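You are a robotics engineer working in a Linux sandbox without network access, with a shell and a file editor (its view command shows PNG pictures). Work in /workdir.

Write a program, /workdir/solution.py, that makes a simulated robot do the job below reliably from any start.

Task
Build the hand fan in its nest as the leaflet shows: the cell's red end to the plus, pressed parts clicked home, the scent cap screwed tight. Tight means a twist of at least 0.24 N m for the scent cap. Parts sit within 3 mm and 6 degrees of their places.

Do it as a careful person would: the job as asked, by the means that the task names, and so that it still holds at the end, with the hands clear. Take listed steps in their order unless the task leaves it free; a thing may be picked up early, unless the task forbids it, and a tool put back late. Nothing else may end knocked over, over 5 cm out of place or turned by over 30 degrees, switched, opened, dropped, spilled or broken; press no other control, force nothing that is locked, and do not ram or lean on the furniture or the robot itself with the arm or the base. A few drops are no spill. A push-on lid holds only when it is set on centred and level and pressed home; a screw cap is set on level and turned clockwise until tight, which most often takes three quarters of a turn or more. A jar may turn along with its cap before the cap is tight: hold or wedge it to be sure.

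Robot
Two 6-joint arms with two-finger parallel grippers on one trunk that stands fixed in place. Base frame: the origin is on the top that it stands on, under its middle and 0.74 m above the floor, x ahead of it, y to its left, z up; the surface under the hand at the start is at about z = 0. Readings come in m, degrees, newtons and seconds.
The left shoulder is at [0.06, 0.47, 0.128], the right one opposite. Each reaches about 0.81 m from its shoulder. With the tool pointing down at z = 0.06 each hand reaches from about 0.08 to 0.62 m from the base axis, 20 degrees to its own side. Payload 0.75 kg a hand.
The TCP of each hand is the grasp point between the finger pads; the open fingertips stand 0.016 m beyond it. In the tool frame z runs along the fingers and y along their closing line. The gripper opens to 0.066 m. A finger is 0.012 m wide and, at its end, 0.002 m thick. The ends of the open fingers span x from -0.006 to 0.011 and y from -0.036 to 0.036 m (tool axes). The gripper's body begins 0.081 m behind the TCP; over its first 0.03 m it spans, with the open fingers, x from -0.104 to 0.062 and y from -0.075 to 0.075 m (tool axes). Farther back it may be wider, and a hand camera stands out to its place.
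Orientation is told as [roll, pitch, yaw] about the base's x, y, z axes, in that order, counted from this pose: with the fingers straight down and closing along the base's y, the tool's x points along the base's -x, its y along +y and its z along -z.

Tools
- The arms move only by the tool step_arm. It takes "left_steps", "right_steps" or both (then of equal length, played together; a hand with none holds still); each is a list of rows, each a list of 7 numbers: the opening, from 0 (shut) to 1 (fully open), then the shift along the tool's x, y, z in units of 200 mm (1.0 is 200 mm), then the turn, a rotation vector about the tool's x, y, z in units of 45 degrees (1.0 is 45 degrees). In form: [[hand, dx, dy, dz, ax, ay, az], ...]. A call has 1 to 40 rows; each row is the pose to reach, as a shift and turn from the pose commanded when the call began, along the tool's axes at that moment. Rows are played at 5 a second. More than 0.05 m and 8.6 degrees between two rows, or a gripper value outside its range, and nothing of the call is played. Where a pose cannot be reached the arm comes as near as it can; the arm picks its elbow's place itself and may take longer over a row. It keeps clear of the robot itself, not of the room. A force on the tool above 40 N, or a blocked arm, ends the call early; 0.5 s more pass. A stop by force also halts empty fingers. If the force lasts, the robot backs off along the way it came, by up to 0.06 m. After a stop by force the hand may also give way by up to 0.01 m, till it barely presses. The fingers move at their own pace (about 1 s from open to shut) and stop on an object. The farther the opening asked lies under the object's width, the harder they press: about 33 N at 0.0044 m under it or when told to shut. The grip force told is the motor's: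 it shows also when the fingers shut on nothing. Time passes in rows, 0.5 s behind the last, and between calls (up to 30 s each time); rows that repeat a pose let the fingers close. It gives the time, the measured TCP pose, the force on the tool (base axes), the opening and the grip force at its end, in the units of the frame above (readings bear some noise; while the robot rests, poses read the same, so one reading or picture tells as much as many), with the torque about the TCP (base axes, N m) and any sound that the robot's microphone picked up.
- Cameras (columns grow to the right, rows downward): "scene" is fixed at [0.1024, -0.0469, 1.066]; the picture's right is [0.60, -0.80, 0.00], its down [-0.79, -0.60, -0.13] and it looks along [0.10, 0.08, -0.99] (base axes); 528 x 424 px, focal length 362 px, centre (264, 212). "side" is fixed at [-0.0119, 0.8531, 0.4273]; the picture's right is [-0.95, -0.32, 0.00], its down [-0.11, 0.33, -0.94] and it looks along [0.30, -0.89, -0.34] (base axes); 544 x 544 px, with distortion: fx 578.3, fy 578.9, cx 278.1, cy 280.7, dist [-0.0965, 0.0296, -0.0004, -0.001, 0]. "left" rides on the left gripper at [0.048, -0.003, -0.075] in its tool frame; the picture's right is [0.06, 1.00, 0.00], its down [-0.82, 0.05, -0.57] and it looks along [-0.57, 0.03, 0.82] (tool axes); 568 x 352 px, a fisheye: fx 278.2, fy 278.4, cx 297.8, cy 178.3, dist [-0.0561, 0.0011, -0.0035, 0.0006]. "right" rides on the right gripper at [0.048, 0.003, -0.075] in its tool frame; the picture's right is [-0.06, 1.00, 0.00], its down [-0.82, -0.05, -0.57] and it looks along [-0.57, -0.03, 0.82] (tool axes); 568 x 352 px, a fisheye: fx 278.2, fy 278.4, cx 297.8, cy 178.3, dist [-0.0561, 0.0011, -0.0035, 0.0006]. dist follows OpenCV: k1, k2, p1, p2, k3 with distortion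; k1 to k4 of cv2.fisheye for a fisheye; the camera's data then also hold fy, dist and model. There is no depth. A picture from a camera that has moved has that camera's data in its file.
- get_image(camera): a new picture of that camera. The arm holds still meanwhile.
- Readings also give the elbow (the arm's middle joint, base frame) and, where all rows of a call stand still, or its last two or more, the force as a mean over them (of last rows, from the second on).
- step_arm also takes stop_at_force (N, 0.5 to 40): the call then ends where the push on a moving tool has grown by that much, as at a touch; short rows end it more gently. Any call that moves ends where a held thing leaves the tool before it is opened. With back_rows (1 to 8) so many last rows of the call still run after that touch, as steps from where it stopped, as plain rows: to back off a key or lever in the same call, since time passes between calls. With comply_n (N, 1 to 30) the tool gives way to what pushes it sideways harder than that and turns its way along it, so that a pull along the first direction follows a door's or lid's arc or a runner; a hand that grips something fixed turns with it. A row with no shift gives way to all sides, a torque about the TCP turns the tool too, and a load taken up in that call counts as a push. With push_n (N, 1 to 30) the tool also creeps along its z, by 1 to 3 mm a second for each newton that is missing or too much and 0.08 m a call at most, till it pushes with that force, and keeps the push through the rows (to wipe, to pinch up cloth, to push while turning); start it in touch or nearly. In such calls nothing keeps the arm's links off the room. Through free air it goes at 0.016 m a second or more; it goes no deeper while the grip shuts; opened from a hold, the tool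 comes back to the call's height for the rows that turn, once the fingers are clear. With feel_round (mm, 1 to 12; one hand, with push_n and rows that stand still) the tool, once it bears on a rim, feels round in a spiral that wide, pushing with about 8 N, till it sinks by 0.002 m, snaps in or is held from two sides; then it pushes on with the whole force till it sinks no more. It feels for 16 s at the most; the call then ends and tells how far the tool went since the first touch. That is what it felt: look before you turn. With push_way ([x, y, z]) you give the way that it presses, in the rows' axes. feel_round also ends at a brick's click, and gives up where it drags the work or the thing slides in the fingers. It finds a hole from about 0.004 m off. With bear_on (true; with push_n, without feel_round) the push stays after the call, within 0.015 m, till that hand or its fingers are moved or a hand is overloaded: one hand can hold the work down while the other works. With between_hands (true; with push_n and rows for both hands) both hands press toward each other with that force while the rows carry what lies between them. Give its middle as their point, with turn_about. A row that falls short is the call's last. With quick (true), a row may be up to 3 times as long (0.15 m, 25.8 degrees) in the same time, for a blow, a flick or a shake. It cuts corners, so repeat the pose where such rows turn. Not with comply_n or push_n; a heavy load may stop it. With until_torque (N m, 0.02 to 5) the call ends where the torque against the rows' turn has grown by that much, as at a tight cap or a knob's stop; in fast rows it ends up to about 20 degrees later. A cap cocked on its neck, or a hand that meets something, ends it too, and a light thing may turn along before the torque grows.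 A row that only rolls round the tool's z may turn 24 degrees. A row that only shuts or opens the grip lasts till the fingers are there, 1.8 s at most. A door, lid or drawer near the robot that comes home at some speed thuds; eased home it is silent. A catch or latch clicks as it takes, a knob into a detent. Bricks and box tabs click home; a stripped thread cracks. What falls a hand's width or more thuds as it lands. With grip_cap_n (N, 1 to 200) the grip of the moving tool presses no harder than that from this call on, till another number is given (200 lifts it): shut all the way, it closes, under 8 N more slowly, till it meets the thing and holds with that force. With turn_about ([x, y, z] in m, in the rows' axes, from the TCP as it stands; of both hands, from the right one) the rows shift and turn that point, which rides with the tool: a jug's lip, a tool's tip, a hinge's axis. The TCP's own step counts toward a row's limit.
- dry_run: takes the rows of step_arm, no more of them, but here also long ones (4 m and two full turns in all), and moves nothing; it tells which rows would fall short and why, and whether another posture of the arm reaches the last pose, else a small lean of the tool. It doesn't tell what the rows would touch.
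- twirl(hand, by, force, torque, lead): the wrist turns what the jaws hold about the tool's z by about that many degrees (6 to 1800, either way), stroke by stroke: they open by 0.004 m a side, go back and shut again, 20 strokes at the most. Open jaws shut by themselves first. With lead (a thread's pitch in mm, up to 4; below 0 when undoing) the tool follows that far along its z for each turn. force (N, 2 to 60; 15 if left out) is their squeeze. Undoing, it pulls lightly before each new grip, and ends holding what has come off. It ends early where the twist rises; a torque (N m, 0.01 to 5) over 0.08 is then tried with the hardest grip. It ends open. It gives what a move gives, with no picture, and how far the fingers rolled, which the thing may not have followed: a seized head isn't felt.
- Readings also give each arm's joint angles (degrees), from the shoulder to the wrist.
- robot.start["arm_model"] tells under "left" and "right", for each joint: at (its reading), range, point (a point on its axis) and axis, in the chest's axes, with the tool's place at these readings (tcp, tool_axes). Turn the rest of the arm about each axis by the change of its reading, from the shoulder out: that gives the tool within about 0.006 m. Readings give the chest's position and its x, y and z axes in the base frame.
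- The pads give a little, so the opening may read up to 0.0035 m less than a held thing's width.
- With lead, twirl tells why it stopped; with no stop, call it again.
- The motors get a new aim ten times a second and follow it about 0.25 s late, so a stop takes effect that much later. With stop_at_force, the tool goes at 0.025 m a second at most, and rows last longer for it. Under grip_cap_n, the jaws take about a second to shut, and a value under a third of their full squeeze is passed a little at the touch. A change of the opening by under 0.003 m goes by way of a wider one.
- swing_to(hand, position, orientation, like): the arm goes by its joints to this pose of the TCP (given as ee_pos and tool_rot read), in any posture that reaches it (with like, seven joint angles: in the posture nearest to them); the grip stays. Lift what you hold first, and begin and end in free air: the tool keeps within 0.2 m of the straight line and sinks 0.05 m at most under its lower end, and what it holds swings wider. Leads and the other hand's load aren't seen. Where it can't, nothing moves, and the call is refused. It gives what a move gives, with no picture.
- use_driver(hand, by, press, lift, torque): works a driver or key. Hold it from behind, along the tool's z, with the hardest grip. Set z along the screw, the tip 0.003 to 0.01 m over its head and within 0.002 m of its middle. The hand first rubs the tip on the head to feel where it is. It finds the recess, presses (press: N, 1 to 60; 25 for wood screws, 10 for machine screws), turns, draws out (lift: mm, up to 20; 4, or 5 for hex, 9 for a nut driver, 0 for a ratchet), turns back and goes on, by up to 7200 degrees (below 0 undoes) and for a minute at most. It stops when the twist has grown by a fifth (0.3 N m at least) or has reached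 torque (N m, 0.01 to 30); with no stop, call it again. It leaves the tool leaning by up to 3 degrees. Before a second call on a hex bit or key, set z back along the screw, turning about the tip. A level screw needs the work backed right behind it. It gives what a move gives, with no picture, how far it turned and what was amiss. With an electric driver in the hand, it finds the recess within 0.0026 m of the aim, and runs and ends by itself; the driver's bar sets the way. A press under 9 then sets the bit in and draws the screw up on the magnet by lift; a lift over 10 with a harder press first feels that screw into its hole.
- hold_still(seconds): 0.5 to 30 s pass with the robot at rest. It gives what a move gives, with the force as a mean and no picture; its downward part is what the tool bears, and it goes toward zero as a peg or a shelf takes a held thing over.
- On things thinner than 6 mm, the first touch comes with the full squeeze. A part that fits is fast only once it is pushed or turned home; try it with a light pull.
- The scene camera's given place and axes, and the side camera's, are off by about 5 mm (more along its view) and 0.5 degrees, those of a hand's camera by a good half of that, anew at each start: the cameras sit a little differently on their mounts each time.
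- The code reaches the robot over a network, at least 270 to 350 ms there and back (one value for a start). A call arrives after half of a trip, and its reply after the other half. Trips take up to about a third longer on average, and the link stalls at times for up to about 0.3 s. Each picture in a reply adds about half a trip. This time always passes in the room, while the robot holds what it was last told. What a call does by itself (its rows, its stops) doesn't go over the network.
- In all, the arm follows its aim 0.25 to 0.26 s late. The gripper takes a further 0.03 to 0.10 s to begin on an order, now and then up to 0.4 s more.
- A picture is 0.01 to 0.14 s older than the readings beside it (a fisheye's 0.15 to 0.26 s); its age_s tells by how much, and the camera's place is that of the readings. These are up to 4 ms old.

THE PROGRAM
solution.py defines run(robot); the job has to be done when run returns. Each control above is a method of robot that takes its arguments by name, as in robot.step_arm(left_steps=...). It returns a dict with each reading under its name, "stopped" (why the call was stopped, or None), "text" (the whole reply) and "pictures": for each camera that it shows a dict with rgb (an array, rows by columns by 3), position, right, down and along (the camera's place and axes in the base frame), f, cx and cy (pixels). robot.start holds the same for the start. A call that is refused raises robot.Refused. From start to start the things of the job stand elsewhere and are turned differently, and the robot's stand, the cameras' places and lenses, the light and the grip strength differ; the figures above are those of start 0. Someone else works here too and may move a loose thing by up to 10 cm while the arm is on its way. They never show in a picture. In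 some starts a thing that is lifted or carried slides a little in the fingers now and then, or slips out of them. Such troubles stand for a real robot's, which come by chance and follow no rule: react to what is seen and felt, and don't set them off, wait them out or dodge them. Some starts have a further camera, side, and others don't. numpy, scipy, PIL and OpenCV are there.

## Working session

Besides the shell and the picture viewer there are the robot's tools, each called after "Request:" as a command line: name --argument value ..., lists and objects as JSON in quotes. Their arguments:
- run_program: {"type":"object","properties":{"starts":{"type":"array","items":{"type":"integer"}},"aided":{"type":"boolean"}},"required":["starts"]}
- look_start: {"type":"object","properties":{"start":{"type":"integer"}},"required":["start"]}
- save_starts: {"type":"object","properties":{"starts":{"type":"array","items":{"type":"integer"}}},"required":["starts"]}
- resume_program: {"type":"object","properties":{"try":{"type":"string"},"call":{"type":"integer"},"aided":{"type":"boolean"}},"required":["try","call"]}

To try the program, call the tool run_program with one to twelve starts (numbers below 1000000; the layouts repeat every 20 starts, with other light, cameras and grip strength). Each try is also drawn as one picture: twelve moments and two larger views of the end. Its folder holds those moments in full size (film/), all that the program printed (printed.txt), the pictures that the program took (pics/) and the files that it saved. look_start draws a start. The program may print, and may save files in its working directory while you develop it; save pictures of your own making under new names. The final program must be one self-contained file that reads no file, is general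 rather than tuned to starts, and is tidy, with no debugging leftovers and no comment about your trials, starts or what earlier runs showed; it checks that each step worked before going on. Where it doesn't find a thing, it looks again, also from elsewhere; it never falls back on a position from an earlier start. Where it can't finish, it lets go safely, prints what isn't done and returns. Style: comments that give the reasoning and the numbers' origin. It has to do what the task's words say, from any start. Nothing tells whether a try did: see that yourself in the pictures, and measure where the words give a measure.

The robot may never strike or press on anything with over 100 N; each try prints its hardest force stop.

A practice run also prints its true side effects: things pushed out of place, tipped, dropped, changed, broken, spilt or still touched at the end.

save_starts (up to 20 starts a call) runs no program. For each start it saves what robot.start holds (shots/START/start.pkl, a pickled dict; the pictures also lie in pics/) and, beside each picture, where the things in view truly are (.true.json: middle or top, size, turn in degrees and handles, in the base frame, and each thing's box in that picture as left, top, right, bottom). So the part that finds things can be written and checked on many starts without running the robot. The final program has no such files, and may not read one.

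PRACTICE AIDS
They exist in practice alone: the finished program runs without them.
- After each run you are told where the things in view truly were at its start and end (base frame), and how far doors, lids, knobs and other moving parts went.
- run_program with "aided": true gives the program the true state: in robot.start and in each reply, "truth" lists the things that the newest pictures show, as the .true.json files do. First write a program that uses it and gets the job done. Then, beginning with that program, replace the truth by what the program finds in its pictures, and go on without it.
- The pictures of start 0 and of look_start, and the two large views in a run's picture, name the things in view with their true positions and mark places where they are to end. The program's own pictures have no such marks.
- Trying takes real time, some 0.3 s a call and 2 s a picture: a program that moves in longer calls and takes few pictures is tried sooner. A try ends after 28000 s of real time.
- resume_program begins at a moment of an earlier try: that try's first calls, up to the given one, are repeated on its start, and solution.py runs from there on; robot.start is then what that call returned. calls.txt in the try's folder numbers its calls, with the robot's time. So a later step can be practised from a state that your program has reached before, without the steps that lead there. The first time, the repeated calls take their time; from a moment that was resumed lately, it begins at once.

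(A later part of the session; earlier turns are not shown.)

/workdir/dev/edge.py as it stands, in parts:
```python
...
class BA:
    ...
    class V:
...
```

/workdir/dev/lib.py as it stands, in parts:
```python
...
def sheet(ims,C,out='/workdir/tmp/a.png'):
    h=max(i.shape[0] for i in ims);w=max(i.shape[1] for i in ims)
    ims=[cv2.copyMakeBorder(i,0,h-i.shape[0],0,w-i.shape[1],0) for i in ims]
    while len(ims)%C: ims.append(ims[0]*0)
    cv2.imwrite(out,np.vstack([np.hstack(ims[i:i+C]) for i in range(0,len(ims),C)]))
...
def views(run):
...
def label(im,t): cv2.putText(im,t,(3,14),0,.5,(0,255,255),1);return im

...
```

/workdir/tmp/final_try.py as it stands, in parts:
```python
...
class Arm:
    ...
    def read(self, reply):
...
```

View /workdir/tmp/a.png

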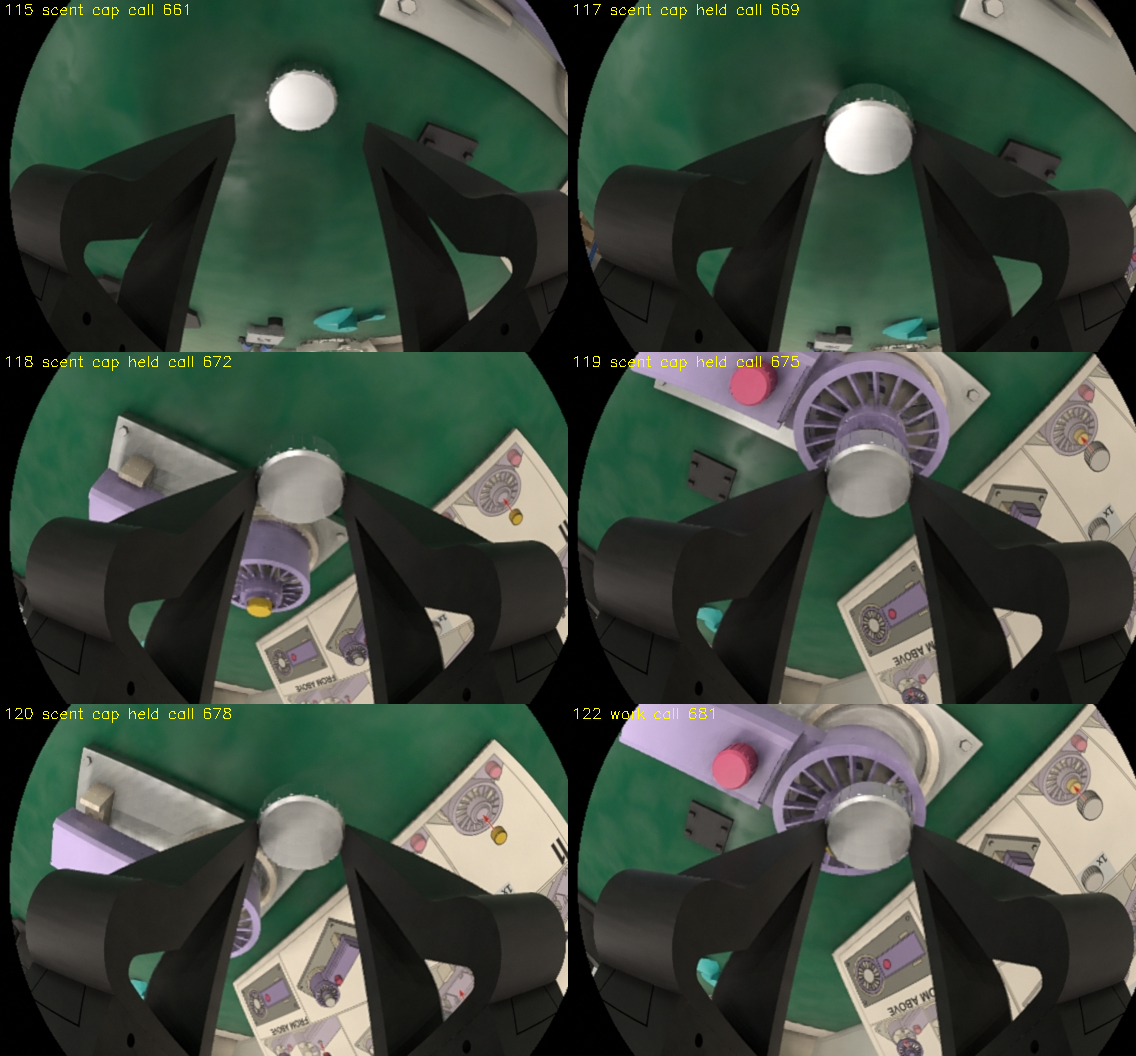

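```bash
cd /workdir; cat dev/lib.py | head -60; cat dev/h.py; grep -A9 "## scent cap left True" runs/076_start227/notes.txt runs/076_start221/notes.txt | cut -c1-150; cat src/50_hand.py
```

```text
import os;os.environ["OMP_NUM_THREADS"]=os.environ["OPENBLAS_NUM_THREADS"]="1"
import sys,pickle,json,glob,os,time
sys.path.insert(0,'/workdir/dev')
import edge as old, geo as oldgeo
for f in sorted(glob.glob('/workdir/src/[1-3]*.py')): exec(compile(open(f).read(),f,'exec'))
np.set_printoptions(suppress=True,linewidth=170,precision=2)
def mm(T): T=T.copy();T[:3,3]*=1000;return T
def overlay(v,items,box=None,s=3,gam=0.75):
    pts=[]
    for (sh,pl,*scr),col in zip(items,[(0,0,255),(0,255,255),(255,255,0),(255,0,255)]*3):
        e=v.visible_edges(sh,pl,*scr);pts.append((v.trace(e,pl)[0],col))
    if box is None:
        u=pts[0][0] if len(pts[0][0]) else np.array([[284,176.]]);c=(u.max(0)+u.min(0))/2;h=int((u.max(0)-u.min(0)).max()/2+12)
    else: c,h=box
    s=s/(2*h);M=np.array([[s,0,-s*(c[0]-h)],[0,s,-s*(c[1]-h)]]);n=int(round(2*h*s))
    o=cv2.warpAffine((255*(v.rgb[...,::-1]/255.)**gam).astype(np.uint8),M,(n,n),flags=cv2.INTER_CUBIC)
    for uv,col in pts:
        for p in uv@M[:,:2].T+M[:,2]: cv2.circle(o,tuple(np.round(p*8).astype(int).tolist()),9,col,-1,cv2.LINE_AA,3)
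    return o
def sheet(ims,C,out='/workdir/tmp/a.png'):
    h=max(i.shape[0] for i in ims);w=max(i.shape[1] for i in ims)
    ims=[cv2.copyMakeBorder(i,0,h-i.shape[0],0,w-i.shape[1],0) for i in ims]
    while len(ims)%C: ims.append(ims[0]*0)
    cv2.imwrite(out,np.vstack([np.hstack(ims[i:i+C]) for i in range(0,len(ims),C)]))
def ba(build,params,obs,sig=1.0,reaches=(4,3,3,2,2,2),fixed=()):
    """obs: list of dict(view,place,prior,cov[,screens]); fits params and places"""
    names=[n for n in params if n not in fixed];p=dict(params);p0=dict(params)
    for reach in reaches:
        sh=build(**p);var=[build(**{**p,n:p[n]+1e-3}) for n in names]
        H=np.eye(len(names))/sig**2;g=-np.array([p[n]-p0[n] for n in names])/sig**2;errs=[]
        for o in obs:
            v=o['view'];f=v.refine(sh,o['place'],o['prior'],o['cov'],o.get('screens',()),(reach,reach));o['place']=pl=f.place;o['fit']=f
            eye=inverse(pl)[:3,3];E=sh.edges_from(eye);vis=v.visible_edges(sh,pl,o.get('screens',()))
            if len(vis)<8: continue
            keys={r.tobytes() for r in vis};ok=np.array([r.tobytes() in keys for r in E]);E=E[ok]
            px,n=v.trace(E,pl);off,h=v.steps(px,n,E[:,6],reach);P=apply(pl,E[:,:3])
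            sl=np.stack([((v.lens.project(P+.01*a)-px)*n).sum(1)/.01 for a in pl[:3,:3].T],1);J=np.c_[sl,np.cross(E[:,:3],sl)]
            K=[]
            for s2 in var:
                E2=s2.edges_from(eye)
                K.append(((E2[ok,:3]-E[:,:3])*sl).sum(1)/1e-3 if len(E2)==len(ok) else np.zeros(len(E)))
            K=np.array(K).T;sc=max(.4,reach/5);w=np.clip((h-2.5)/9.5,0,1)/(1+(off/sc)**2)/(2*sc)**2
            S=np.linalg.inv(o['cov']);A=J.T@(J*w[:,None])+S;B=J.T@(K*w[:,None]);ga=J.T@(w*off)-S@to_twist(inverse(o['prior'])@pl)
            H+=K.T@(K*w[:,None])-B.T@np.linalg.solve(A,B);g+=K.T@(w*off)-B.T@np.linalg.solve(A,ga);errs.append(np.abs(off[h>4]))
        d=np.linalg.solve(H,g)
        for n,x in zip(names,d): p[n]+=x
    sd=np.sqrt(np.diag(np.linalg.inv(H)))
    print('med',np.median(np.concatenate(errs)).round(3),'support',np.array([o['fit'].support for o in obs]))
    print(', '.join(f'{n}={p[n]:.2f}' for n in p));print('sd>0.15:',{n:round(s,2) for n,s in zip(names,sd) if s>.15})
    return p
def old_views(run):
    L=pickle.load(open(f'/workdir/runs/{run}/log.pkl','rb'))
    if isinstance(L,tuple): L=L[0]
    MT={}
    for h in('left','right'):
        c=[l for l in L if l['hand']==h and l['name']=='fingers'] or [l for l in L if l['hand']==h and l['name'] in('short cell','power key','scent pad')]
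        MT[h]=old.fit_mount([(l['pic'],l['read'][h+'_width']) for l in c],h)
    out=[]
    for l in L:
        h=l['hand'];T=oldgeo.tool_pose(l['read'],h);v=View(l['pic'],mm(T@MT[h]));v.name=l['name'];v.hand=h;v.tool=mm(T);v.mount=mm(MT[h]);v.l=l


import pickle, os, time, traceback
VIEWS = []; TRUTH = {}; SITE = []
LOG = open('notes.txt', 'w', buffering=1)
def log(*a): print(*a, file=LOG)
class Counting:
    def __init__(s, robot, n=0):
        s._r, s.n, s.start, s.Refused, s.last = robot, n, robot.start, robot.Refused, []
    def __getattr__(s, k):
        f = getattr(s._r, k)
        def g(**kw):
            s.n += 1
            r = f(**kw)
            if k == 'get_image' and 'truth' in r:
                s.last = r['truth']['things'] if isinstance(r['truth'], dict) else r['truth']
                for t in s.last: TRUTH[t["name"]] = t
            extra = [l for l in r.get("text", "").splitlines() if ": " in l and l.split(":")[0].replace("left_","").replace("right_","") not in KNOWN]
            if (extra or r.get("stopped")) and k != "get_image": log("   [%d]" % s.n, k, r.get("stopped"), extra)
            return r
        return g
KNOWN = {"left joints allow a turn about the tool's z of","right joints allow a turn about the tool's z of","time","ee_pos","tool_rot","force","torque","width","grasp_force","joint angles","elbow","chest position","chest axes","mean force"}
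def brief(t): return "%s %s y%d t%d" % (t["name"][-6:], np.round(np.array(t["centre"]) * 1000).astype(int), t["yaw"], t["tilt"])
def truth(arm):
    if not TRUTH: return ""
    arm.robot.get_image(camera=arm.side)
    todo = [p.name for p in SITE[0].parts if not p.fitted][:1] or ["scent cap", "back grille"]
    return [brief(t) for t in arm.robot.last if t["name"] in todo]
def note(name, arm, view, shape, fit, expected):
    VIEWS.append(dict(name=name, side=arm.side, rgb=view.rgb, lens=view.lens.__dict__, usable=np.packbits(view.usable), camera=view.camera, place=fit and fit.place, q=arm.q.copy(), mount=arm.mount, width=arm.width, expected=expected, call=arm.robot.n, truth=arm.robot.last, tool=arm.tool(), load=arm.load and (arm.load[0].name, arm.load[1]), fitted=[p.fitted for p in SITE[0].parts]))
    if fit is None: return
    d = to_twist(inverse(expected) @ view.camera @ fit.place) * [1,1,1,57.3,57.3,57.3]
    todo = [p.name for p in SITE[0].parts if not p.fitted][:1]
    log("  v%d %s %s sup %.2f n %d" % (len(VIEWS)-1, arm.side[0], name, fit.support, fit.count), d, *[brief(t) for t in arm.robot.last if t["name"] in todo and name not in ("nest", "work")])
def checkpoint(site, part, **more):
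    tag = part if isinstance(part, str) else "done%d" % site.parts.index(part)
    st = dict(arms=[{k: v for k, v in a.__dict__.items() if k not in ("robot", "reply", "chain", "load", "clicks")} for a in site.arms], loads=[a.load and (site.parts.index(a.load[0]), a.load[1]) for a in site.arms],
              parts=[(p.place, p.fitted, p.seat) for p in site.parts], nest=site.nest, start={k: v for k, v in site.arms[0].robot.start.items() if k != "pictures"},
              fixtures=[(type(s).__name__, s.__dict__, p) for s, p in site.fixtures + site.clutter], n=site.arms[0].robot.n, more=more, surveys=site.surveys,
              sightings=[(a.side, q, f.__dict__) for a, q, f in site.sightings])
    pickle.dump(st, open("state_%s.pkl" % tag, "wb")); log("== checkpoint", tag, "call", st["n"])
def load(robot, path):
    st = pickle.load(open(path, "rb")); r = Counting(robot, st["n"]); r.start = st["start"]
    site = Site(r)
    for a, d, l in zip(site.arms, st["arms"], st["loads"]): a.__dict__.update(d); a.load = l and (site.parts[l[0]], l[1])
    for p, (place, fitted, seat) in zip(site.parts, st["parts"]): p.place, p.fitted = place, fitted
    site.nest, site.surveys, site.fixtures = st["nest"], st["surveys"], []
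    for kind, d, p in st["fixtures"]:
        s = object.__new__(globals()[kind]); s.__dict__.update(d); site.fixtures.append((s, p))
    site.sightings = [(site.arms[side == "right"], q, Fit(**f)) for side, q, f in st["sightings"]]
    return site, st["more"]
_init = Site.__init__
def _site_init(self, robot): _init(self, robot); SITE[:] = [self]
Site.__init__ = _site_init
job = run
def run(robot):
    np.set_printoptions(suppress=True, linewidth=190, precision=2, legacy="1.25"); t0 = time.process_time()
    try: main(robot)
    except Exception: log(traceback.format_exc()); print("CRASH", traceback.format_exc()[-300:])
    finally: pickle.dump(VIEWS, open("views.pkl", "wb")); log("cpu", time.process_time() - t0)
TRACE = []
_slide = Arm.slide
def _traced(self, goal, force=None):
    try: _slide(self, goal, force)
    finally: TRACE.append((self.robot.n, force, -self.miss(goal), self.force.copy(), np.degrees(self.learnt[:3]).ravel()))
Arm.slide = _traced
def trace(n=8):
    for t in TRACE[-n:]: log("      ~", *t)
SEEN = {}
def watch(site):
    if not TRUTH: return
    r = site.arms[0].robot; r.get_image(camera="scene")
    for t in r.last:
        c = np.array(t["centre"]) * 1000; o = SEEN.get(t["name"]); part = [p for p in site.parts if p.name == t["name"]]
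        mine = part and getattr(part[0], "origin", None) is not getattr(part[0], "_seen", None)
        if part: part[0]._seen = part[0].origin
        if o is not None and not mine and "long" not in t["name"] and (np.abs(c - o[0]).max() > 1.5 + 1.5 * bool(part) or abs(t["tilt"] - o[1]) > 2): log("!m", t["name"], o[0], "->", c, "tilt", t["tilt"])
        SEEN[t["name"]] = c, t["tilt"]
Arm.force = property(lambda s: np.array(s.reply.get(s.side + "_mean force", s.reply[s.side + "_force"])))
Arm.squeeze = property(lambda s: s.reply[s.side + "_grasp_force"])
_take = take_picture
def take_picture(arm):
    v = _take(arm); v.owner = arm; return v
runs/076_start227/notes.txt:## scent cap left True lean 10 [404.04  41.87  67.1 ]
runs/076_start227/notes.txt-  v118 l scent cap sup 0.92 n 78 [ 1.9   0.19  0.3   0.17 -0.   -0.  ]
runs/076_start227/notes.txt-  v119 l scent cap sup 0.85 n 78 [ 0.17 -0.01  0.32 -0.11 -0.15  0.  ]
runs/076_start227/notes.txt-  miss [0.28 1.05 0.13] width 28.9 24.9
runs/076_start227/notes.txt-  v120 l scent cap held sup 1.00 n 50 [ 0.06 -0.13  0.08 -0.18 -0.04 -0.  ]
runs/076_start227/notes.txt-  v121 l scent cap held sup 0.96 n 50 [ 0.02 -0.05 -0.19  0.03 -0.06 -0.  ]
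runs/076_start227/notes.txt-  v122 l scent cap held sup 0.98 n 50 [-0.01  0.02  0.04 -0.08  0.1  -0.  ]
runs/076_start227/notes.txt-  v123 l work sup 0.64 n 591 [-0.17  0.56  0.59 -0.5  -0.03  0.13]
runs/076_start227/notes.txt-  peck (0, 0) [ 0.15  0.57 11.04]
runs/076_start227/notes.txt-    F 0 [-0.18  1.11  8.53] [-4.   3.6  1.1] []
--
runs/076_start221/notes.txt:## scent cap left True lean 10 [401.19  43.54  67.1 ]
runs/076_start221/notes.txt-  v129 l scent cap sup 0.82 n 78 [-0.99 -1.75  0.92 -0.14 -0.07 -0.01]
runs/076_start221/notes.txt-  v130 l scent cap sup 0.78 n 78 [-0.26  0.09  0.63 -0.02  0.03 -0.  ]
runs/076_start221/notes.txt-  miss [ 1.19 -1.58  0.4 ] width 29.0 22.4
runs/076_start221/notes.txt-  v131 l scent cap held sup 1.00 n 52 [ 0.89 -0.16  0.32 -0.13 -0.41  0.  ]
runs/076_start221/notes.txt-  v132 l scent cap held sup 0.98 n 51 [-0.09  0.01  0.1  -0.01 -0.14 -0.  ]
runs/076_start221/notes.txt-  v133 l scent cap held sup 0.96 n 52 [-0.01 -0.09  0.02 -0.26 -0.03 -0.  ]
runs/076_start221/notes.txt-  v134 l work sup 0.67 n 503 [ 0.51 -1.03  0.82 -0.44  0.01 -0.23]
runs/076_start221/notes.txt-  peck (0, 0) [ 0.4  -0.36 12.3 ]
runs/076_start221/notes.txt-    F 0 [ 0.46 -0.75 10.  ] [ 1.1 -1.3  3.1] []

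# --------------------------------------------------------------------------------------
# The hand: how it looks to its own camera, and the room it takes up.
# --------------------------------------------------------------------------------------

# One finger of the shut gripper in the tool frame, from its outline in the hand cameras.
TIP_NEAR, TIP_FAR, ROOT_FAR = (8.7, -0.15, 16), (-1.1, -0.15, 16), (-21.6, 5.55, -40)
TIP_BACK, MIDDLE_BACK = (8.7, 1.85, 16), (14.85, 15.3, -15)
FINGER_OUTLINE = [TIP_NEAR, TIP_FAR, ROOT_FAR, (-32, 8, -66), (-30, 50, -75), (20, 90, -75),
                  (28, 34, -52), (27, 29, -47), (19, 24, -36), TIP_BACK, TIP_NEAR]


def both_fingers(points, width):
    points = np.asarray(points, float) + (0, width / 2, 0)
    return points, points * (1, -1, 1)


def finger_shape(width):
    shape = Shape()
    for a, b in ((TIP_NEAR, TIP_FAR), (TIP_FAR, ROOT_FAR), (TIP_BACK, MIDDLE_BACK)):
        for points in both_fingers(np.linspace(a, b, 21)[1:-1], width):
            shape.curve(points)
    return shape


def mask_fingers(view, mount, width):
    outline = np.vstack([np.linspace(a, b, 8) for a, b in zip(FINGER_OUTLINE, FINGER_OUTLINE[1:])])
    mask = np.zeros_like(view.usable)
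    for points in both_fingers(outline, width):
        pixels = view.lens.project(apply(inverse(mount), points))
        cv2.fillPoly(mask, [np.round(pixels).astype(np.int32)], 1)
    view.usable[cv2.dilate(mask, np.ones((7, 7), np.uint8)) > 0] = 0


# Boxes round the gripper's rail, its camera, the bracket opposite that, and the wrist.
HAND_BOXES = (((-24, -75, -100), (24, 75, -72)), ((30, -12, -92), (62, 12, -66)),
              ((-115, -24, -140), (-24, 24, -98)), ((-36, -36, -235), (36, 36, -110)))
HAND_BODY = np.vstack([list(itertools.product(*(np.linspace(a, b, (b - a) // 37 + 2)
                                                for a, b in zip(*box)))) for box in HAND_BOXES])


def finger_points(width):
    sections = ((16, -2.0, 9.5, 0, 2.2), (-15, -13, 15, 3, 15.3), (-45, -24, 27, 6, 29))
    corners = np.array([[(x, y, z) for x in (x0, (x0 + x1) / 2, x1) for y in (y0, y1)]
                        for z, x0, x1, y0, y1 in sections])
    finger = np.vstack([np.linspace(corners[0], corners[1], 9),
                        np.linspace(corners[1], corners[2], 4)[1:]]).reshape(-1, 3)
    return np.vstack(both_fingers(finger, width))


def hand_points(arm):
    """Points all over the hand and what it holds, in the tool frame."""
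    if arm.load is None:
        return np.vstack([HAND_BODY, finger_points(arm.opening)])
    part, held = arm.load
    return np.vstack([HAND_BODY, finger_points(part.width), apply(held, part.points)])


def take_picture(arm):
    arm.rest()
    picture = arm.robot.get_image(camera=arm.side)["pictures"][arm.side]
    if arm.mount is None:  # the picture's data tell the mount as it was drawn up
        axes = np.transpose([picture["right"], picture["down"], picture["along"]])
        arm.mount = inverse(arm.chain.forward(arm.q)) @ pose(
            nearest_rotation(axes), 1000 * np.array(picture["position"]))
    view = View(picture, arm.tool() @ arm.mount)
    rows, columns = np.indices(view.usable.shape)
    middle = np.array(view.usable.shape) / 2
    view.usable[np.hypot(rows - middle[0], columns - middle[1]) > 262] = 0  # the lens's rim
    return view


def look(arm):
    view = take_picture(arm)
    mask_fingers(view, arm.mount, arm.width)
    return view


def calibrate_camera(arm):
    """The camera sits a few mm off its mount; the fingers' outlines tell how."""
    place = None
    for opening in (12.0, 38.0, FULL_OPENING):
        arm.jaws(opening)
        view, fingers = take_picture(arm), finger_shape(arm.width)
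        if place is None:
            place = inverse(arm.mount)
            carry = adjoint(arm.mount)
            covariance = carry @ spread(3, 3, 0.25, 0.25) @ carry.T
            starts = [found for z in (-6, -3, 0, 3, 6)
                      for found in view.search(fingers, place @ level(z=z), 8, keep=1)]
        fit = max((view.refine(fingers, start, place, covariance, reaches=(4, 3, 2, 2))
                   for start in starts), key=lambda f: f.support)
        place, covariance, starts = fit.place, fit.covariance, [fit.place]
    arm.mount = inverse(place)
    return fit.support
```

```bash
cd /workdir; cat > tmp/c.py <<'E'
exec(open('/workdir/dev/lib.py').read())
A=views('076_start230');B=views('076_start227')
ims=[]
for V,i in((B,122),(A,119),(B,121),(A,118),(A,120),(A,122)):
    im=cv2.resize(V[i].rgb[:260,60:470,::-1],None,fx=1.6,fy=1.6,interpolation=cv2.INTER_CUBIC);ims.append(label(im,f'{"227" if V is B else "230"} {i}'))
sheet(ims,2)
E
python3 tmp/c.py
```

```text
(no output)
```

View /workdir/tmp/a.png

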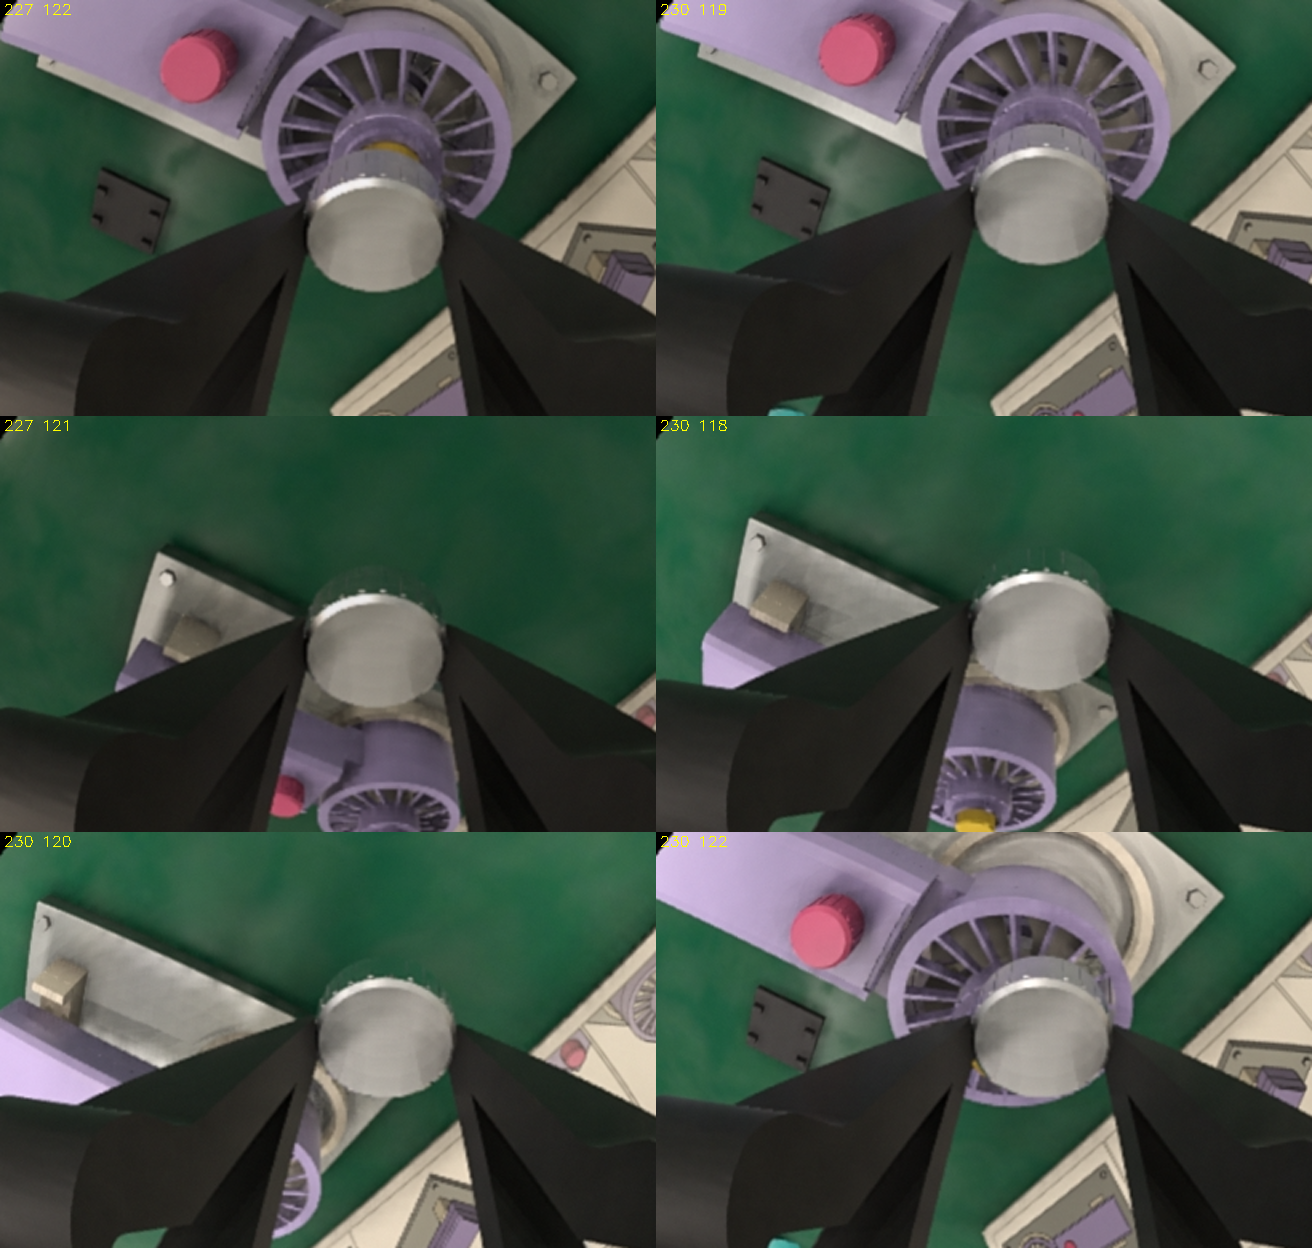

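```bash
cd /workdir; cat src/65_survey.py src/67_stray.py
```

```text
# --------------------------------------------------------------------------------------
# The survey: a map of the bench from the hand cameras, and what lies where on it.
# --------------------------------------------------------------------------------------

class Map:
    """The bench from above, 2.5 mm to a cell, each cell mostly from the camera nearest to it."""

    CORNER, SIZE, CELL = np.array([-80.0, -700.0]), (344, 540), 2.5

    def __init__(self, views):
        self.views = views
        self.points = np.dstack([*(np.indices(self.SIZE) * self.CELL + self.CORNER[:, None, None]),
                                 np.full(self.SIZE, 10.0)]).astype(np.float32)
        total, weights = 0, 1e-12
        for view in views:
            points = np.float32(apply(inverse(view.camera), self.points))
            inward = np.minimum(cv2.distanceTransform(view.usable, cv2.DIST_L2, 3), 12)
            weight = (sample(inward, view.lens.project(points)) * (points[..., 2] > 0)
                      * (300 / np.linalg.norm(points, axis=2)) ** 12)
            total, weights = total + view.tints(points) * weight[..., None], weights + weight
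        self.tints = np.float32(total / weights[..., None])
        # The mat's own sheen takes it up to 0.7 of the straight way to grey.
        red, blue = self.tints[..., 0] / GREY[0], self.tints[..., 1] / GREY[1]
        self.unknown = (red > 0.7) | (np.abs(blue - red) > 0.45)

    def explain(self, shape, place):
        """Strike a thing that has been found off the map."""
        gap = shape.distance(apply(inverse(place), self.points[self.unknown]) * (1, 1, 0.8))
        self.unknown[self.unknown] = gap > 3

    def matches(self, shape, like, yaws, count):
        """The (merit, pose) pairs at which a shape covers most likeness with bare mat around it."""
        half = int(np.linalg.norm(np.abs(shape.bounds()).max(0)[:2]) / self.CELL) + 6
        x, y = (np.indices((2 * half + 1,) * 2).reshape(2, -1) - half) * self.CELL
        gap = np.min([shape.distance(np.c_[x, y, 0 * x + z]) for z in (1, 5, 10, 16)], 0)
        gap = np.float32(gap.reshape(2 * half + 1, -1))
        merits = []
        for yaw in yaws:
            turned = cv2.warpAffine(gap, cv2.getRotationMatrix2D((half, half), yaw / DEG, 1),
                                    gap.shape, borderValue=99)
            inside, around = (cv2.filter2D(np.float32(layer), -1, np.float32(zone / zone.sum()))
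                              for layer, zone in ((like, turned <= 0),
                                                  (self.unknown, (turned > 4) & (turned < 11))))
            merits.append(inside - around)
        merit, best = np.max(merits, 0), np.argmax(merits, 0)
        peaks = np.argwhere((merit >= cv2.dilate(merit, np.ones((11, 11)))) & (merit > 0.1))
        peaks = sorted(map(tuple, peaks), key=lambda cell: -merit[cell])[:count]
        return [(merit[cell], level(*self.points[cell][:2], 0, yaws[best[cell]])) for cell in peaks]

    def likeness(self, tint):
        like = np.zeros(self.SIZE)
        like[self.unknown] = likeness(self.tints[self.unknown], tint)
        return like

    def views_of(self, shape, place):
        """The two views that show most of a shape from nearest by."""
        def worth(view):
            points = apply(inverse(view.camera) @ place, shape.edges[:, :3])
            return view.shows(points).mean() ** 2 / np.linalg.norm(points.mean(0))
        return sorted(self.views, key=worth, reverse=True)[:2]


def likeness(tints, tint):
    """From 0 to 1, how well tints match a part's; a sheen may wash out half of its colour."""
    washed = np.r_[np.add(tint[:2], GREY) / 2, tint[2]]
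    return np.max([np.exp(-0.5 * (((tints - shade) / (0.14, 0.14, 0.4)) ** 2).sum(-1))
                   for shade in np.linspace(tint, washed, 3)], 0)


class Clutter:
    """Whatever else is on the mat, taken to be 30 mm tall. It serves as a Shape for clearance."""

    def __init__(self, bench):
        # What sticks out by under 10 mm is the parallax of something known.
        taken = cv2.morphologyEx(np.uint8(bench.unknown), cv2.MORPH_OPEN, np.ones((5, 5)))
        self.gap = np.minimum(cv2.distanceTransform(1 - taken, cv2.DIST_L2, 5) * Map.CELL, 99)

    def bounds(self):
        return np.r_[Map.CORNER, 0], np.r_[Map.CORNER + np.multiply(Map.SIZE, Map.CELL), 30]

    def distance(self, points):
        cells = (points[:, 1::-1] - Map.CORNER[::-1]) / Map.CELL
        return np.hypot(sample(self.gap, cells), np.maximum(points[:, 2] - 30, 0))


def turned_right(part, sightings):
    """Of the turns that give a part the same outline, the one that its mark bears out.

    `sightings` are (view, the part's pose in that view's frame).
    """
    if part.mark is None:
        return np.eye(4)
    spot, weights = part.mark
    patch = spot + 1.5 * np.array([(0, 0, 0), (1, 0, 0), (-1, 0, 0), (0, 1, 0), (0, -1, 0)])

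    def evidence(yaw):
        values = []
        for view, place in sightings:
            place = place @ level(yaw=yaw)
            seen = view.shows(apply(place, patch)) & ~part.shape.hides(patch, inverse(place)[:3, 3])
            values += list(view.tints(apply(place, patch))[seen] @ weights)
        return np.mean(values or [0])
    log("      mark", part.name, np.array([evidence(yaw) for yaw in part.turns]))
    return level(yaw=max(part.turns, key=evidence))


def identify(bench, part):
    """Where a part lies: the match on the map that its edges in the pictures bear out best."""
    # Much else on the bench is grey, so a grey part has to fit better than a coloured one.
    best = 0.75 + 0.5 * likeness(np.r_[GREY, part.tint[2]], part.tint), None
    for merit, place in bench.matches(part.shape, bench.likeness(part.tint), part.yaws(10), 5):
        if merit + 1 < best[0]:
            break
        views = bench.views_of(part.shape, place)
        ray = place[:3, 3] - views[0].camera[:3, 3]  # the map is drawn 10 mm above the bench
        place = shifted(place, *ray[:2] / ray[2] * min(0, np.median(part.points[:, 2]) - 10))
        place = place @ turned_right(part, [(view, inverse(view.camera) @ place) for view in views])
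        yaws = np.radians([-12, -6, -3, 0, 3, 6, 12] if part.looks else [0])
        fits = [find(view, part.shape, place, spread(5, 3, 1, 5), 9 + part.radius / 12, yaws)
                for view in views]
        view, fit = max(zip(views, fits), key=lambda pair: pair[1].support)
        log("     ", part.name, "merit %.2f" % merit, place[:2, 3], np.array([f.support for f in fits]))
        if merit + fit.support > best[0] and fit.support > 0.4:
            seen = view.camera @ fit.place
            turn = turned_right(part, [(view, fit.place) for view, fit in zip(views, fits)])
            best = merit + fit.support, level(*seen[:2, 3], 0, yaw_of(seen)) @ turn
    return best[1]


def locate_nest(bench):
    """The nest's pose, from pictures whose cameras may yet be some degrees off; or None."""
    shape, yaws = nest_shape(), np.radians([-12, -8, -4, 0, 4, 8, 12])
    for _, place in bench.matches(shape, bench.likeness(GREY + (0.65,)), yaws * 2, 6):
        for view in bench.views_of(shape, place):
            fit = find(view, shape, place, spread(10, 10, 3, 3), 40, yaws, (-16, 0, 16))
            log("      nest", place[:2, 3], fit.support, fit.count)
            if fit.support > 0.6 and fit.count > 150:
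                seen = view.camera @ fit.place
                return level(*seen[:2, 3], 0, yaw_of(seen))
    return None


def tall_things(bench, nest):
    """The leaflet, as the widest straight foot behind the nest, and the wall behind the bench."""
    ahead = bench.points[..., 0] - nest[0, 3]
    wall = bench.unknown[:, np.abs(bench.points[0, :, 1]) < 450].mean(1) > 0.9
    wall = bench.points[wall & (ahead[:, 0] > 150), 0, 0].min(initial=1000)
    foot = bench.matches(Shape().box(0, 16, -212, 212, 0, 20),
                         bench.unknown & (ahead > 0) & (bench.points[..., 0] < wall - 40)
                         & (np.abs(bench.points[..., 1] - nest[1, 3]) < 400),
                         np.radians(np.arange(-12, 12.1, 1.5)), 1)
    return [(leaflet_shape(), place) for _, place in foot] + [
        (Shape().box(wall, wall + 200, -900, 900, 0, 900), np.eye(4))]


# The tool's x, y and lean for a hand's pictures: from 215 mm up they cover its half of the bench.
SURVEY = ((220, 330, -24), (90, 190, -20), (180, 130, -15), (300, 110, -10), (350, 120, 8),
          (390, 380, 20), (370, 390, 2), (320, 370, -12))


def survey(site):
    """Pictures of the whole bench as (arm, joint angles, view), each time from other places."""
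    shift = ((0, 0, 0), (-30, 45, 0), (0, -35, -25))[site.surveys % 3]
    site.surveys += 1
    shots = []
    for arm in site.arms:
        park(site, arm)
    for arm in site.arms:
        arm.opening = FULL_OPENING
        for x, y, lean in SURVEY:
            place = np.add((x, y, 215), shift) * (1, arm.sign, 1)
            travel(site, arm, pose(pointing(0, lean * DEG), place))
            shots.append((arm, arm.q.copy(), look(arm)))
            note("survey", arm, shots[-1][2], None, None, None)
        park(site, arm)
    return shots


def take_stock(site, shots):
    """Note where the loose parts and everything else lie."""
    for arm, q, view in shots:
        view.camera = arm.tool(q) @ arm.mount  # with the joints' zero errors as now known
    bench = Map([view for _, _, view in shots])
    bench.explain(site.work(), site.work_place())
    site.fixtures = [(STAND, np.eye(4))] + tall_things(bench, site.nest)
    for part in site.parts:
        if not part.fitted:
            # One that is not made out may still be there, and a close-up tells its place better.
            found = identify(bench, part) if part.place is None or not part.astray else None
            if found is not None and (part.place is None or apart(found, part.place) > 8):
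                part.place, part.astray = found, False
            log("   found", part.name, None if part.place is None else (part.place[:2, 3], round(yaw_of(part.place) / DEG)))
            if part.place is not None:
                bench.explain(part.shape, part.laid_flat(part.place))
    site.clutter, site.in_doubt = [(Clutter(bench), np.eye(4))], False
    return bench


def set_up(site):
    """Find the nest, calibrate both arms on it, and find the parts."""
    for arm in site.arms:
        if not arm.in_step:
            arm.swing(arm.posture(parking_place(arm)))
        park(site, arm)
        calibrate_camera(arm)
        arm.zero_error = np.zeros(6)
    shots = survey(site)
    bench = Map([view for _, _, view in shots])
    site.nest, site.sightings = locate_nest(bench), []
    if site.nest is None:
        raise Interrupted("it is not to be seen")
    site.fixtures = [(STAND, np.eye(4))] + tall_things(bench, site.nest)
    for arm in site.arms:
        sight_nest(site, arm)
        park(site, arm)
    take_stock(site, shots)
    return True


# --------------------------------------------------------------------------------------
# A part that has fallen may lean on something or lie on its side. It is sought in space.
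# --------------------------------------------------------------------------------------

def edge_layers(view, slack):
    """For eight directions, how clear an edge with that normal lies within `slack` px."""
    blurred = cv2.GaussianBlur(view.image, (0, 0), 0.9)
    dx, dy = (cv2.Sobel(blurred, cv2.CV_32F, *order) / 8 for order in ((1, 0), (0, 1)))
    full = np.sqrt((dx ** 2 + dy ** 2).sum(2)) + 1e-6
    for angle in np.arange(8) * np.pi / 8:
        share = np.linalg.norm(dx * np.cos(angle) + dy * np.sin(angle), axis=2) / full
        layer = np.float32(share ** 8 * full / (full + 10) * view.usable)
        yield cv2.blur(cv2.dilate(layer, np.ones((slack, slack))), (slack, slack))


def attitudes(part):
    """Rotations some 12 degrees apart. Only a small part can come to lie on its side."""
    for tilt, yaw in itertools.product(np.radians(range(0, 97 if part.radius < 30 else 49, 12)),
                                       part.yaws(12)):
        ways = np.linspace(0, 2 * np.pi, int(30 * np.sin(tilt)) + 1, endpoint=False)
        for way in (0.5 * np.pi, -0.5 * np.pi) if part.length else ways:
            yield level(yaw=yaw) @ pose(rotation_of([tilt * np.cos(way), tilt * np.sin(way), 0]))


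def guesses(part, views, near, known):
    """Poses within 60 mm of `near` at which a part meets most edges and its own colour.

    What the views show is spread through a block of cells, so that for each attitude a sum of
    shifted slices of the block rates all places at once.
    """
    low, high = part.shape.bounds()
    size = np.linalg.norm(high - low) / 2
    cell = max(1.2, size / 16)
    rim, counts = int(size / cell) + 2, (np.array([120, 120, 80]) / (2 * cell)).astype(int)
    corner = np.r_[near[:2] - 60, 4]
    block = corner + (np.moveaxis(np.indices(2 * counts + 2 * rim), 0, -1) - rim) * cell
    taken = block[..., 2] < -2
    for shape, place in known:
        if clearance(block[::8, ::8, ::8].reshape(-1, 3), [(shape, place)]) < 20:
            gaps = shape.distance(apply(inverse(place), block.reshape(-1, 3)))
            taken |= gaps.reshape(taken.shape) < -1
    colour, layers = -2.0 * np.float32(taken), []
    for view in views:
        points = np.float32(apply(inverse(view.camera), block))
        pixels = view.lens.project(points)
        colour += likeness(view.tints(points), part.tint) * view.shows(points) / len(views)
        layers.append([sample(layer, pixels) for layer in edge_layers(view, int(2.6 * cell))])
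    flesh = np.array(list(itertools.product(*np.linspace(low, high, 13).T)))
    flesh = flesh[part.shape.distance(flesh) < 0]
    flesh = flesh[np.linspace(0, len(flesh) - 1, 23).astype(int)]

    def under(volume, offset):
        x, y, z = np.round(offset / cell).astype(int) + rim
        return volume[x::2, y::2, z::2][:counts[0], :counts[1], :counts[2]]
    found = {}
    for attitude in attitudes(part):
        attitude = attitude @ level(*-part.middle)
        merit = 0.25 * sum(under(colour, point) for point in apply(attitude, flesh)) / len(flesh)
        for view, volumes in zip(views, layers):
            place = inverse(view.camera) @ shifted(attitude, *near[:2], 20)
            edges = part.shape.edges_from(inverse(place)[:3, 3])
            edges = edges[::len(edges) // 70 + 1]
            edges = edges[~part.shape.hides(edges[:, :3], inverse(place)[:3, 3])]
            normals = view.trace(edges, place)[1]
            ways = np.round(np.arctan2(normals[:, 1], normals[:, 0]) * 8 / np.pi).astype(int) % 8
            merit += sum(under(volumes[way], point) for way, point
                         in zip(ways, apply(attitude, edges[:, :3]))) / len(edges) / len(views)
        best = np.unravel_index(merit.argmax(), merit.shape)
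        found.setdefault(round(tilt_of(attitude) / DEG), []).append(
            (merit[best], shifted(attitude, *(corner + 2 * cell * np.array(best)))))
    # So coarse a rating favours the tilts at which edges crowd together: keep the best of each.
    return [place for rated in found.values()
            for _, place in sorted(rated, key=lambda pair: -pair[0])[:12]]


def agreed(part, views, place, screens):
    """Fit a part in one view after the other; returns the mean support, and the pose."""
    covariance = spread(3, 3, 6, 6)
    for reaches in ((7, 5, 4), (4, 3, 2), (2, 2)):
        supports = []
        for view in views:
            back = inverse(view.camera)
            fit = view.refine(part.shape, back @ place, back @ place, covariance,
                              [(shape, back @ other) for shape, other in screens], reaches)
            place, supports = view.camera @ fit.place, supports + [fit.support]
            covariance = fit.covariance + spread(0.6, 0.6, 0.2 * reaches[0], 0.2 * reaches[0])
    return np.mean(supports), place


def look_closer(site, part, near):
    """A part's pose from close-ups of the place `near`; None if it is not about there."""
    views = []
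    for arm in sorted(site.arms, key=lambda arm: np.linalg.norm(arm.chain.shoulder - near)):
        if len(views) < 3:
            for goal in itertools.islice(viewpoints(site, arm, np.r_[near[:2], 30], 175), 3):
                travel(site, arm, goal)
                views.append(look(arm))
                note("close " + part.name, arm, views[-1], None, None, level(*near))
            park(site, arm)
    if len(views) < 2:
        return None
    work = [(site.work(), site.work_place())]
    known = work + [(other.shape, other.place) for other in site.parts
                    if other.place is not None and other is not part]
    support, place = max((agreed(part, views, guess, work)
                          for guess in guesses(part, views, near, known)), key=lambda pair: pair[0])
    log("  closer", near, "sup %.2f" % support, apply(place, part.middle), "tilt %.0f" % (tilt_of(place) / DEG), truth(arm))
    if support < 0.6:  # other things' edges lend up to so much
        return None
    if not part.looks:  # any turn about its own axis will do: take one with a level grasp
        return place @ level(yaw=np.arctan2(place[2, 1], place[2, 0]))
    return place @ turned_right(part, [(view, inverse(view.camera) @ place) for view in views])


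def seek(site, part):
    """Survey the bench. If a part is missing, or seems to lie where it was missed, look closer."""
    bench = take_stock(site, survey(site))
    if part.place is not None and (part.missed is None or apart(part.place, part.missed) > 15):
        return
    hunches = [place for place in (part.place, part.missed) if place is not None][:1]
    hunches += [place for _, place
                in bench.matches(part.shape, bench.likeness(part.tint), part.yaws(10), 2)]
    for hunch in hunches:
        place = look_closer(site, part, apply(hunch, part.middle))
        if place is not None:
            part.astray = place[2, 3] > 5 or tilt_of(place) * part.radius > 2.5
            part.place = place if part.astray else part.laid_flat(place)
            bench.explain(part.shape, part.laid_flat(place))
            site.clutter = [(Clutter(bench), np.eye(4))]
            return
```

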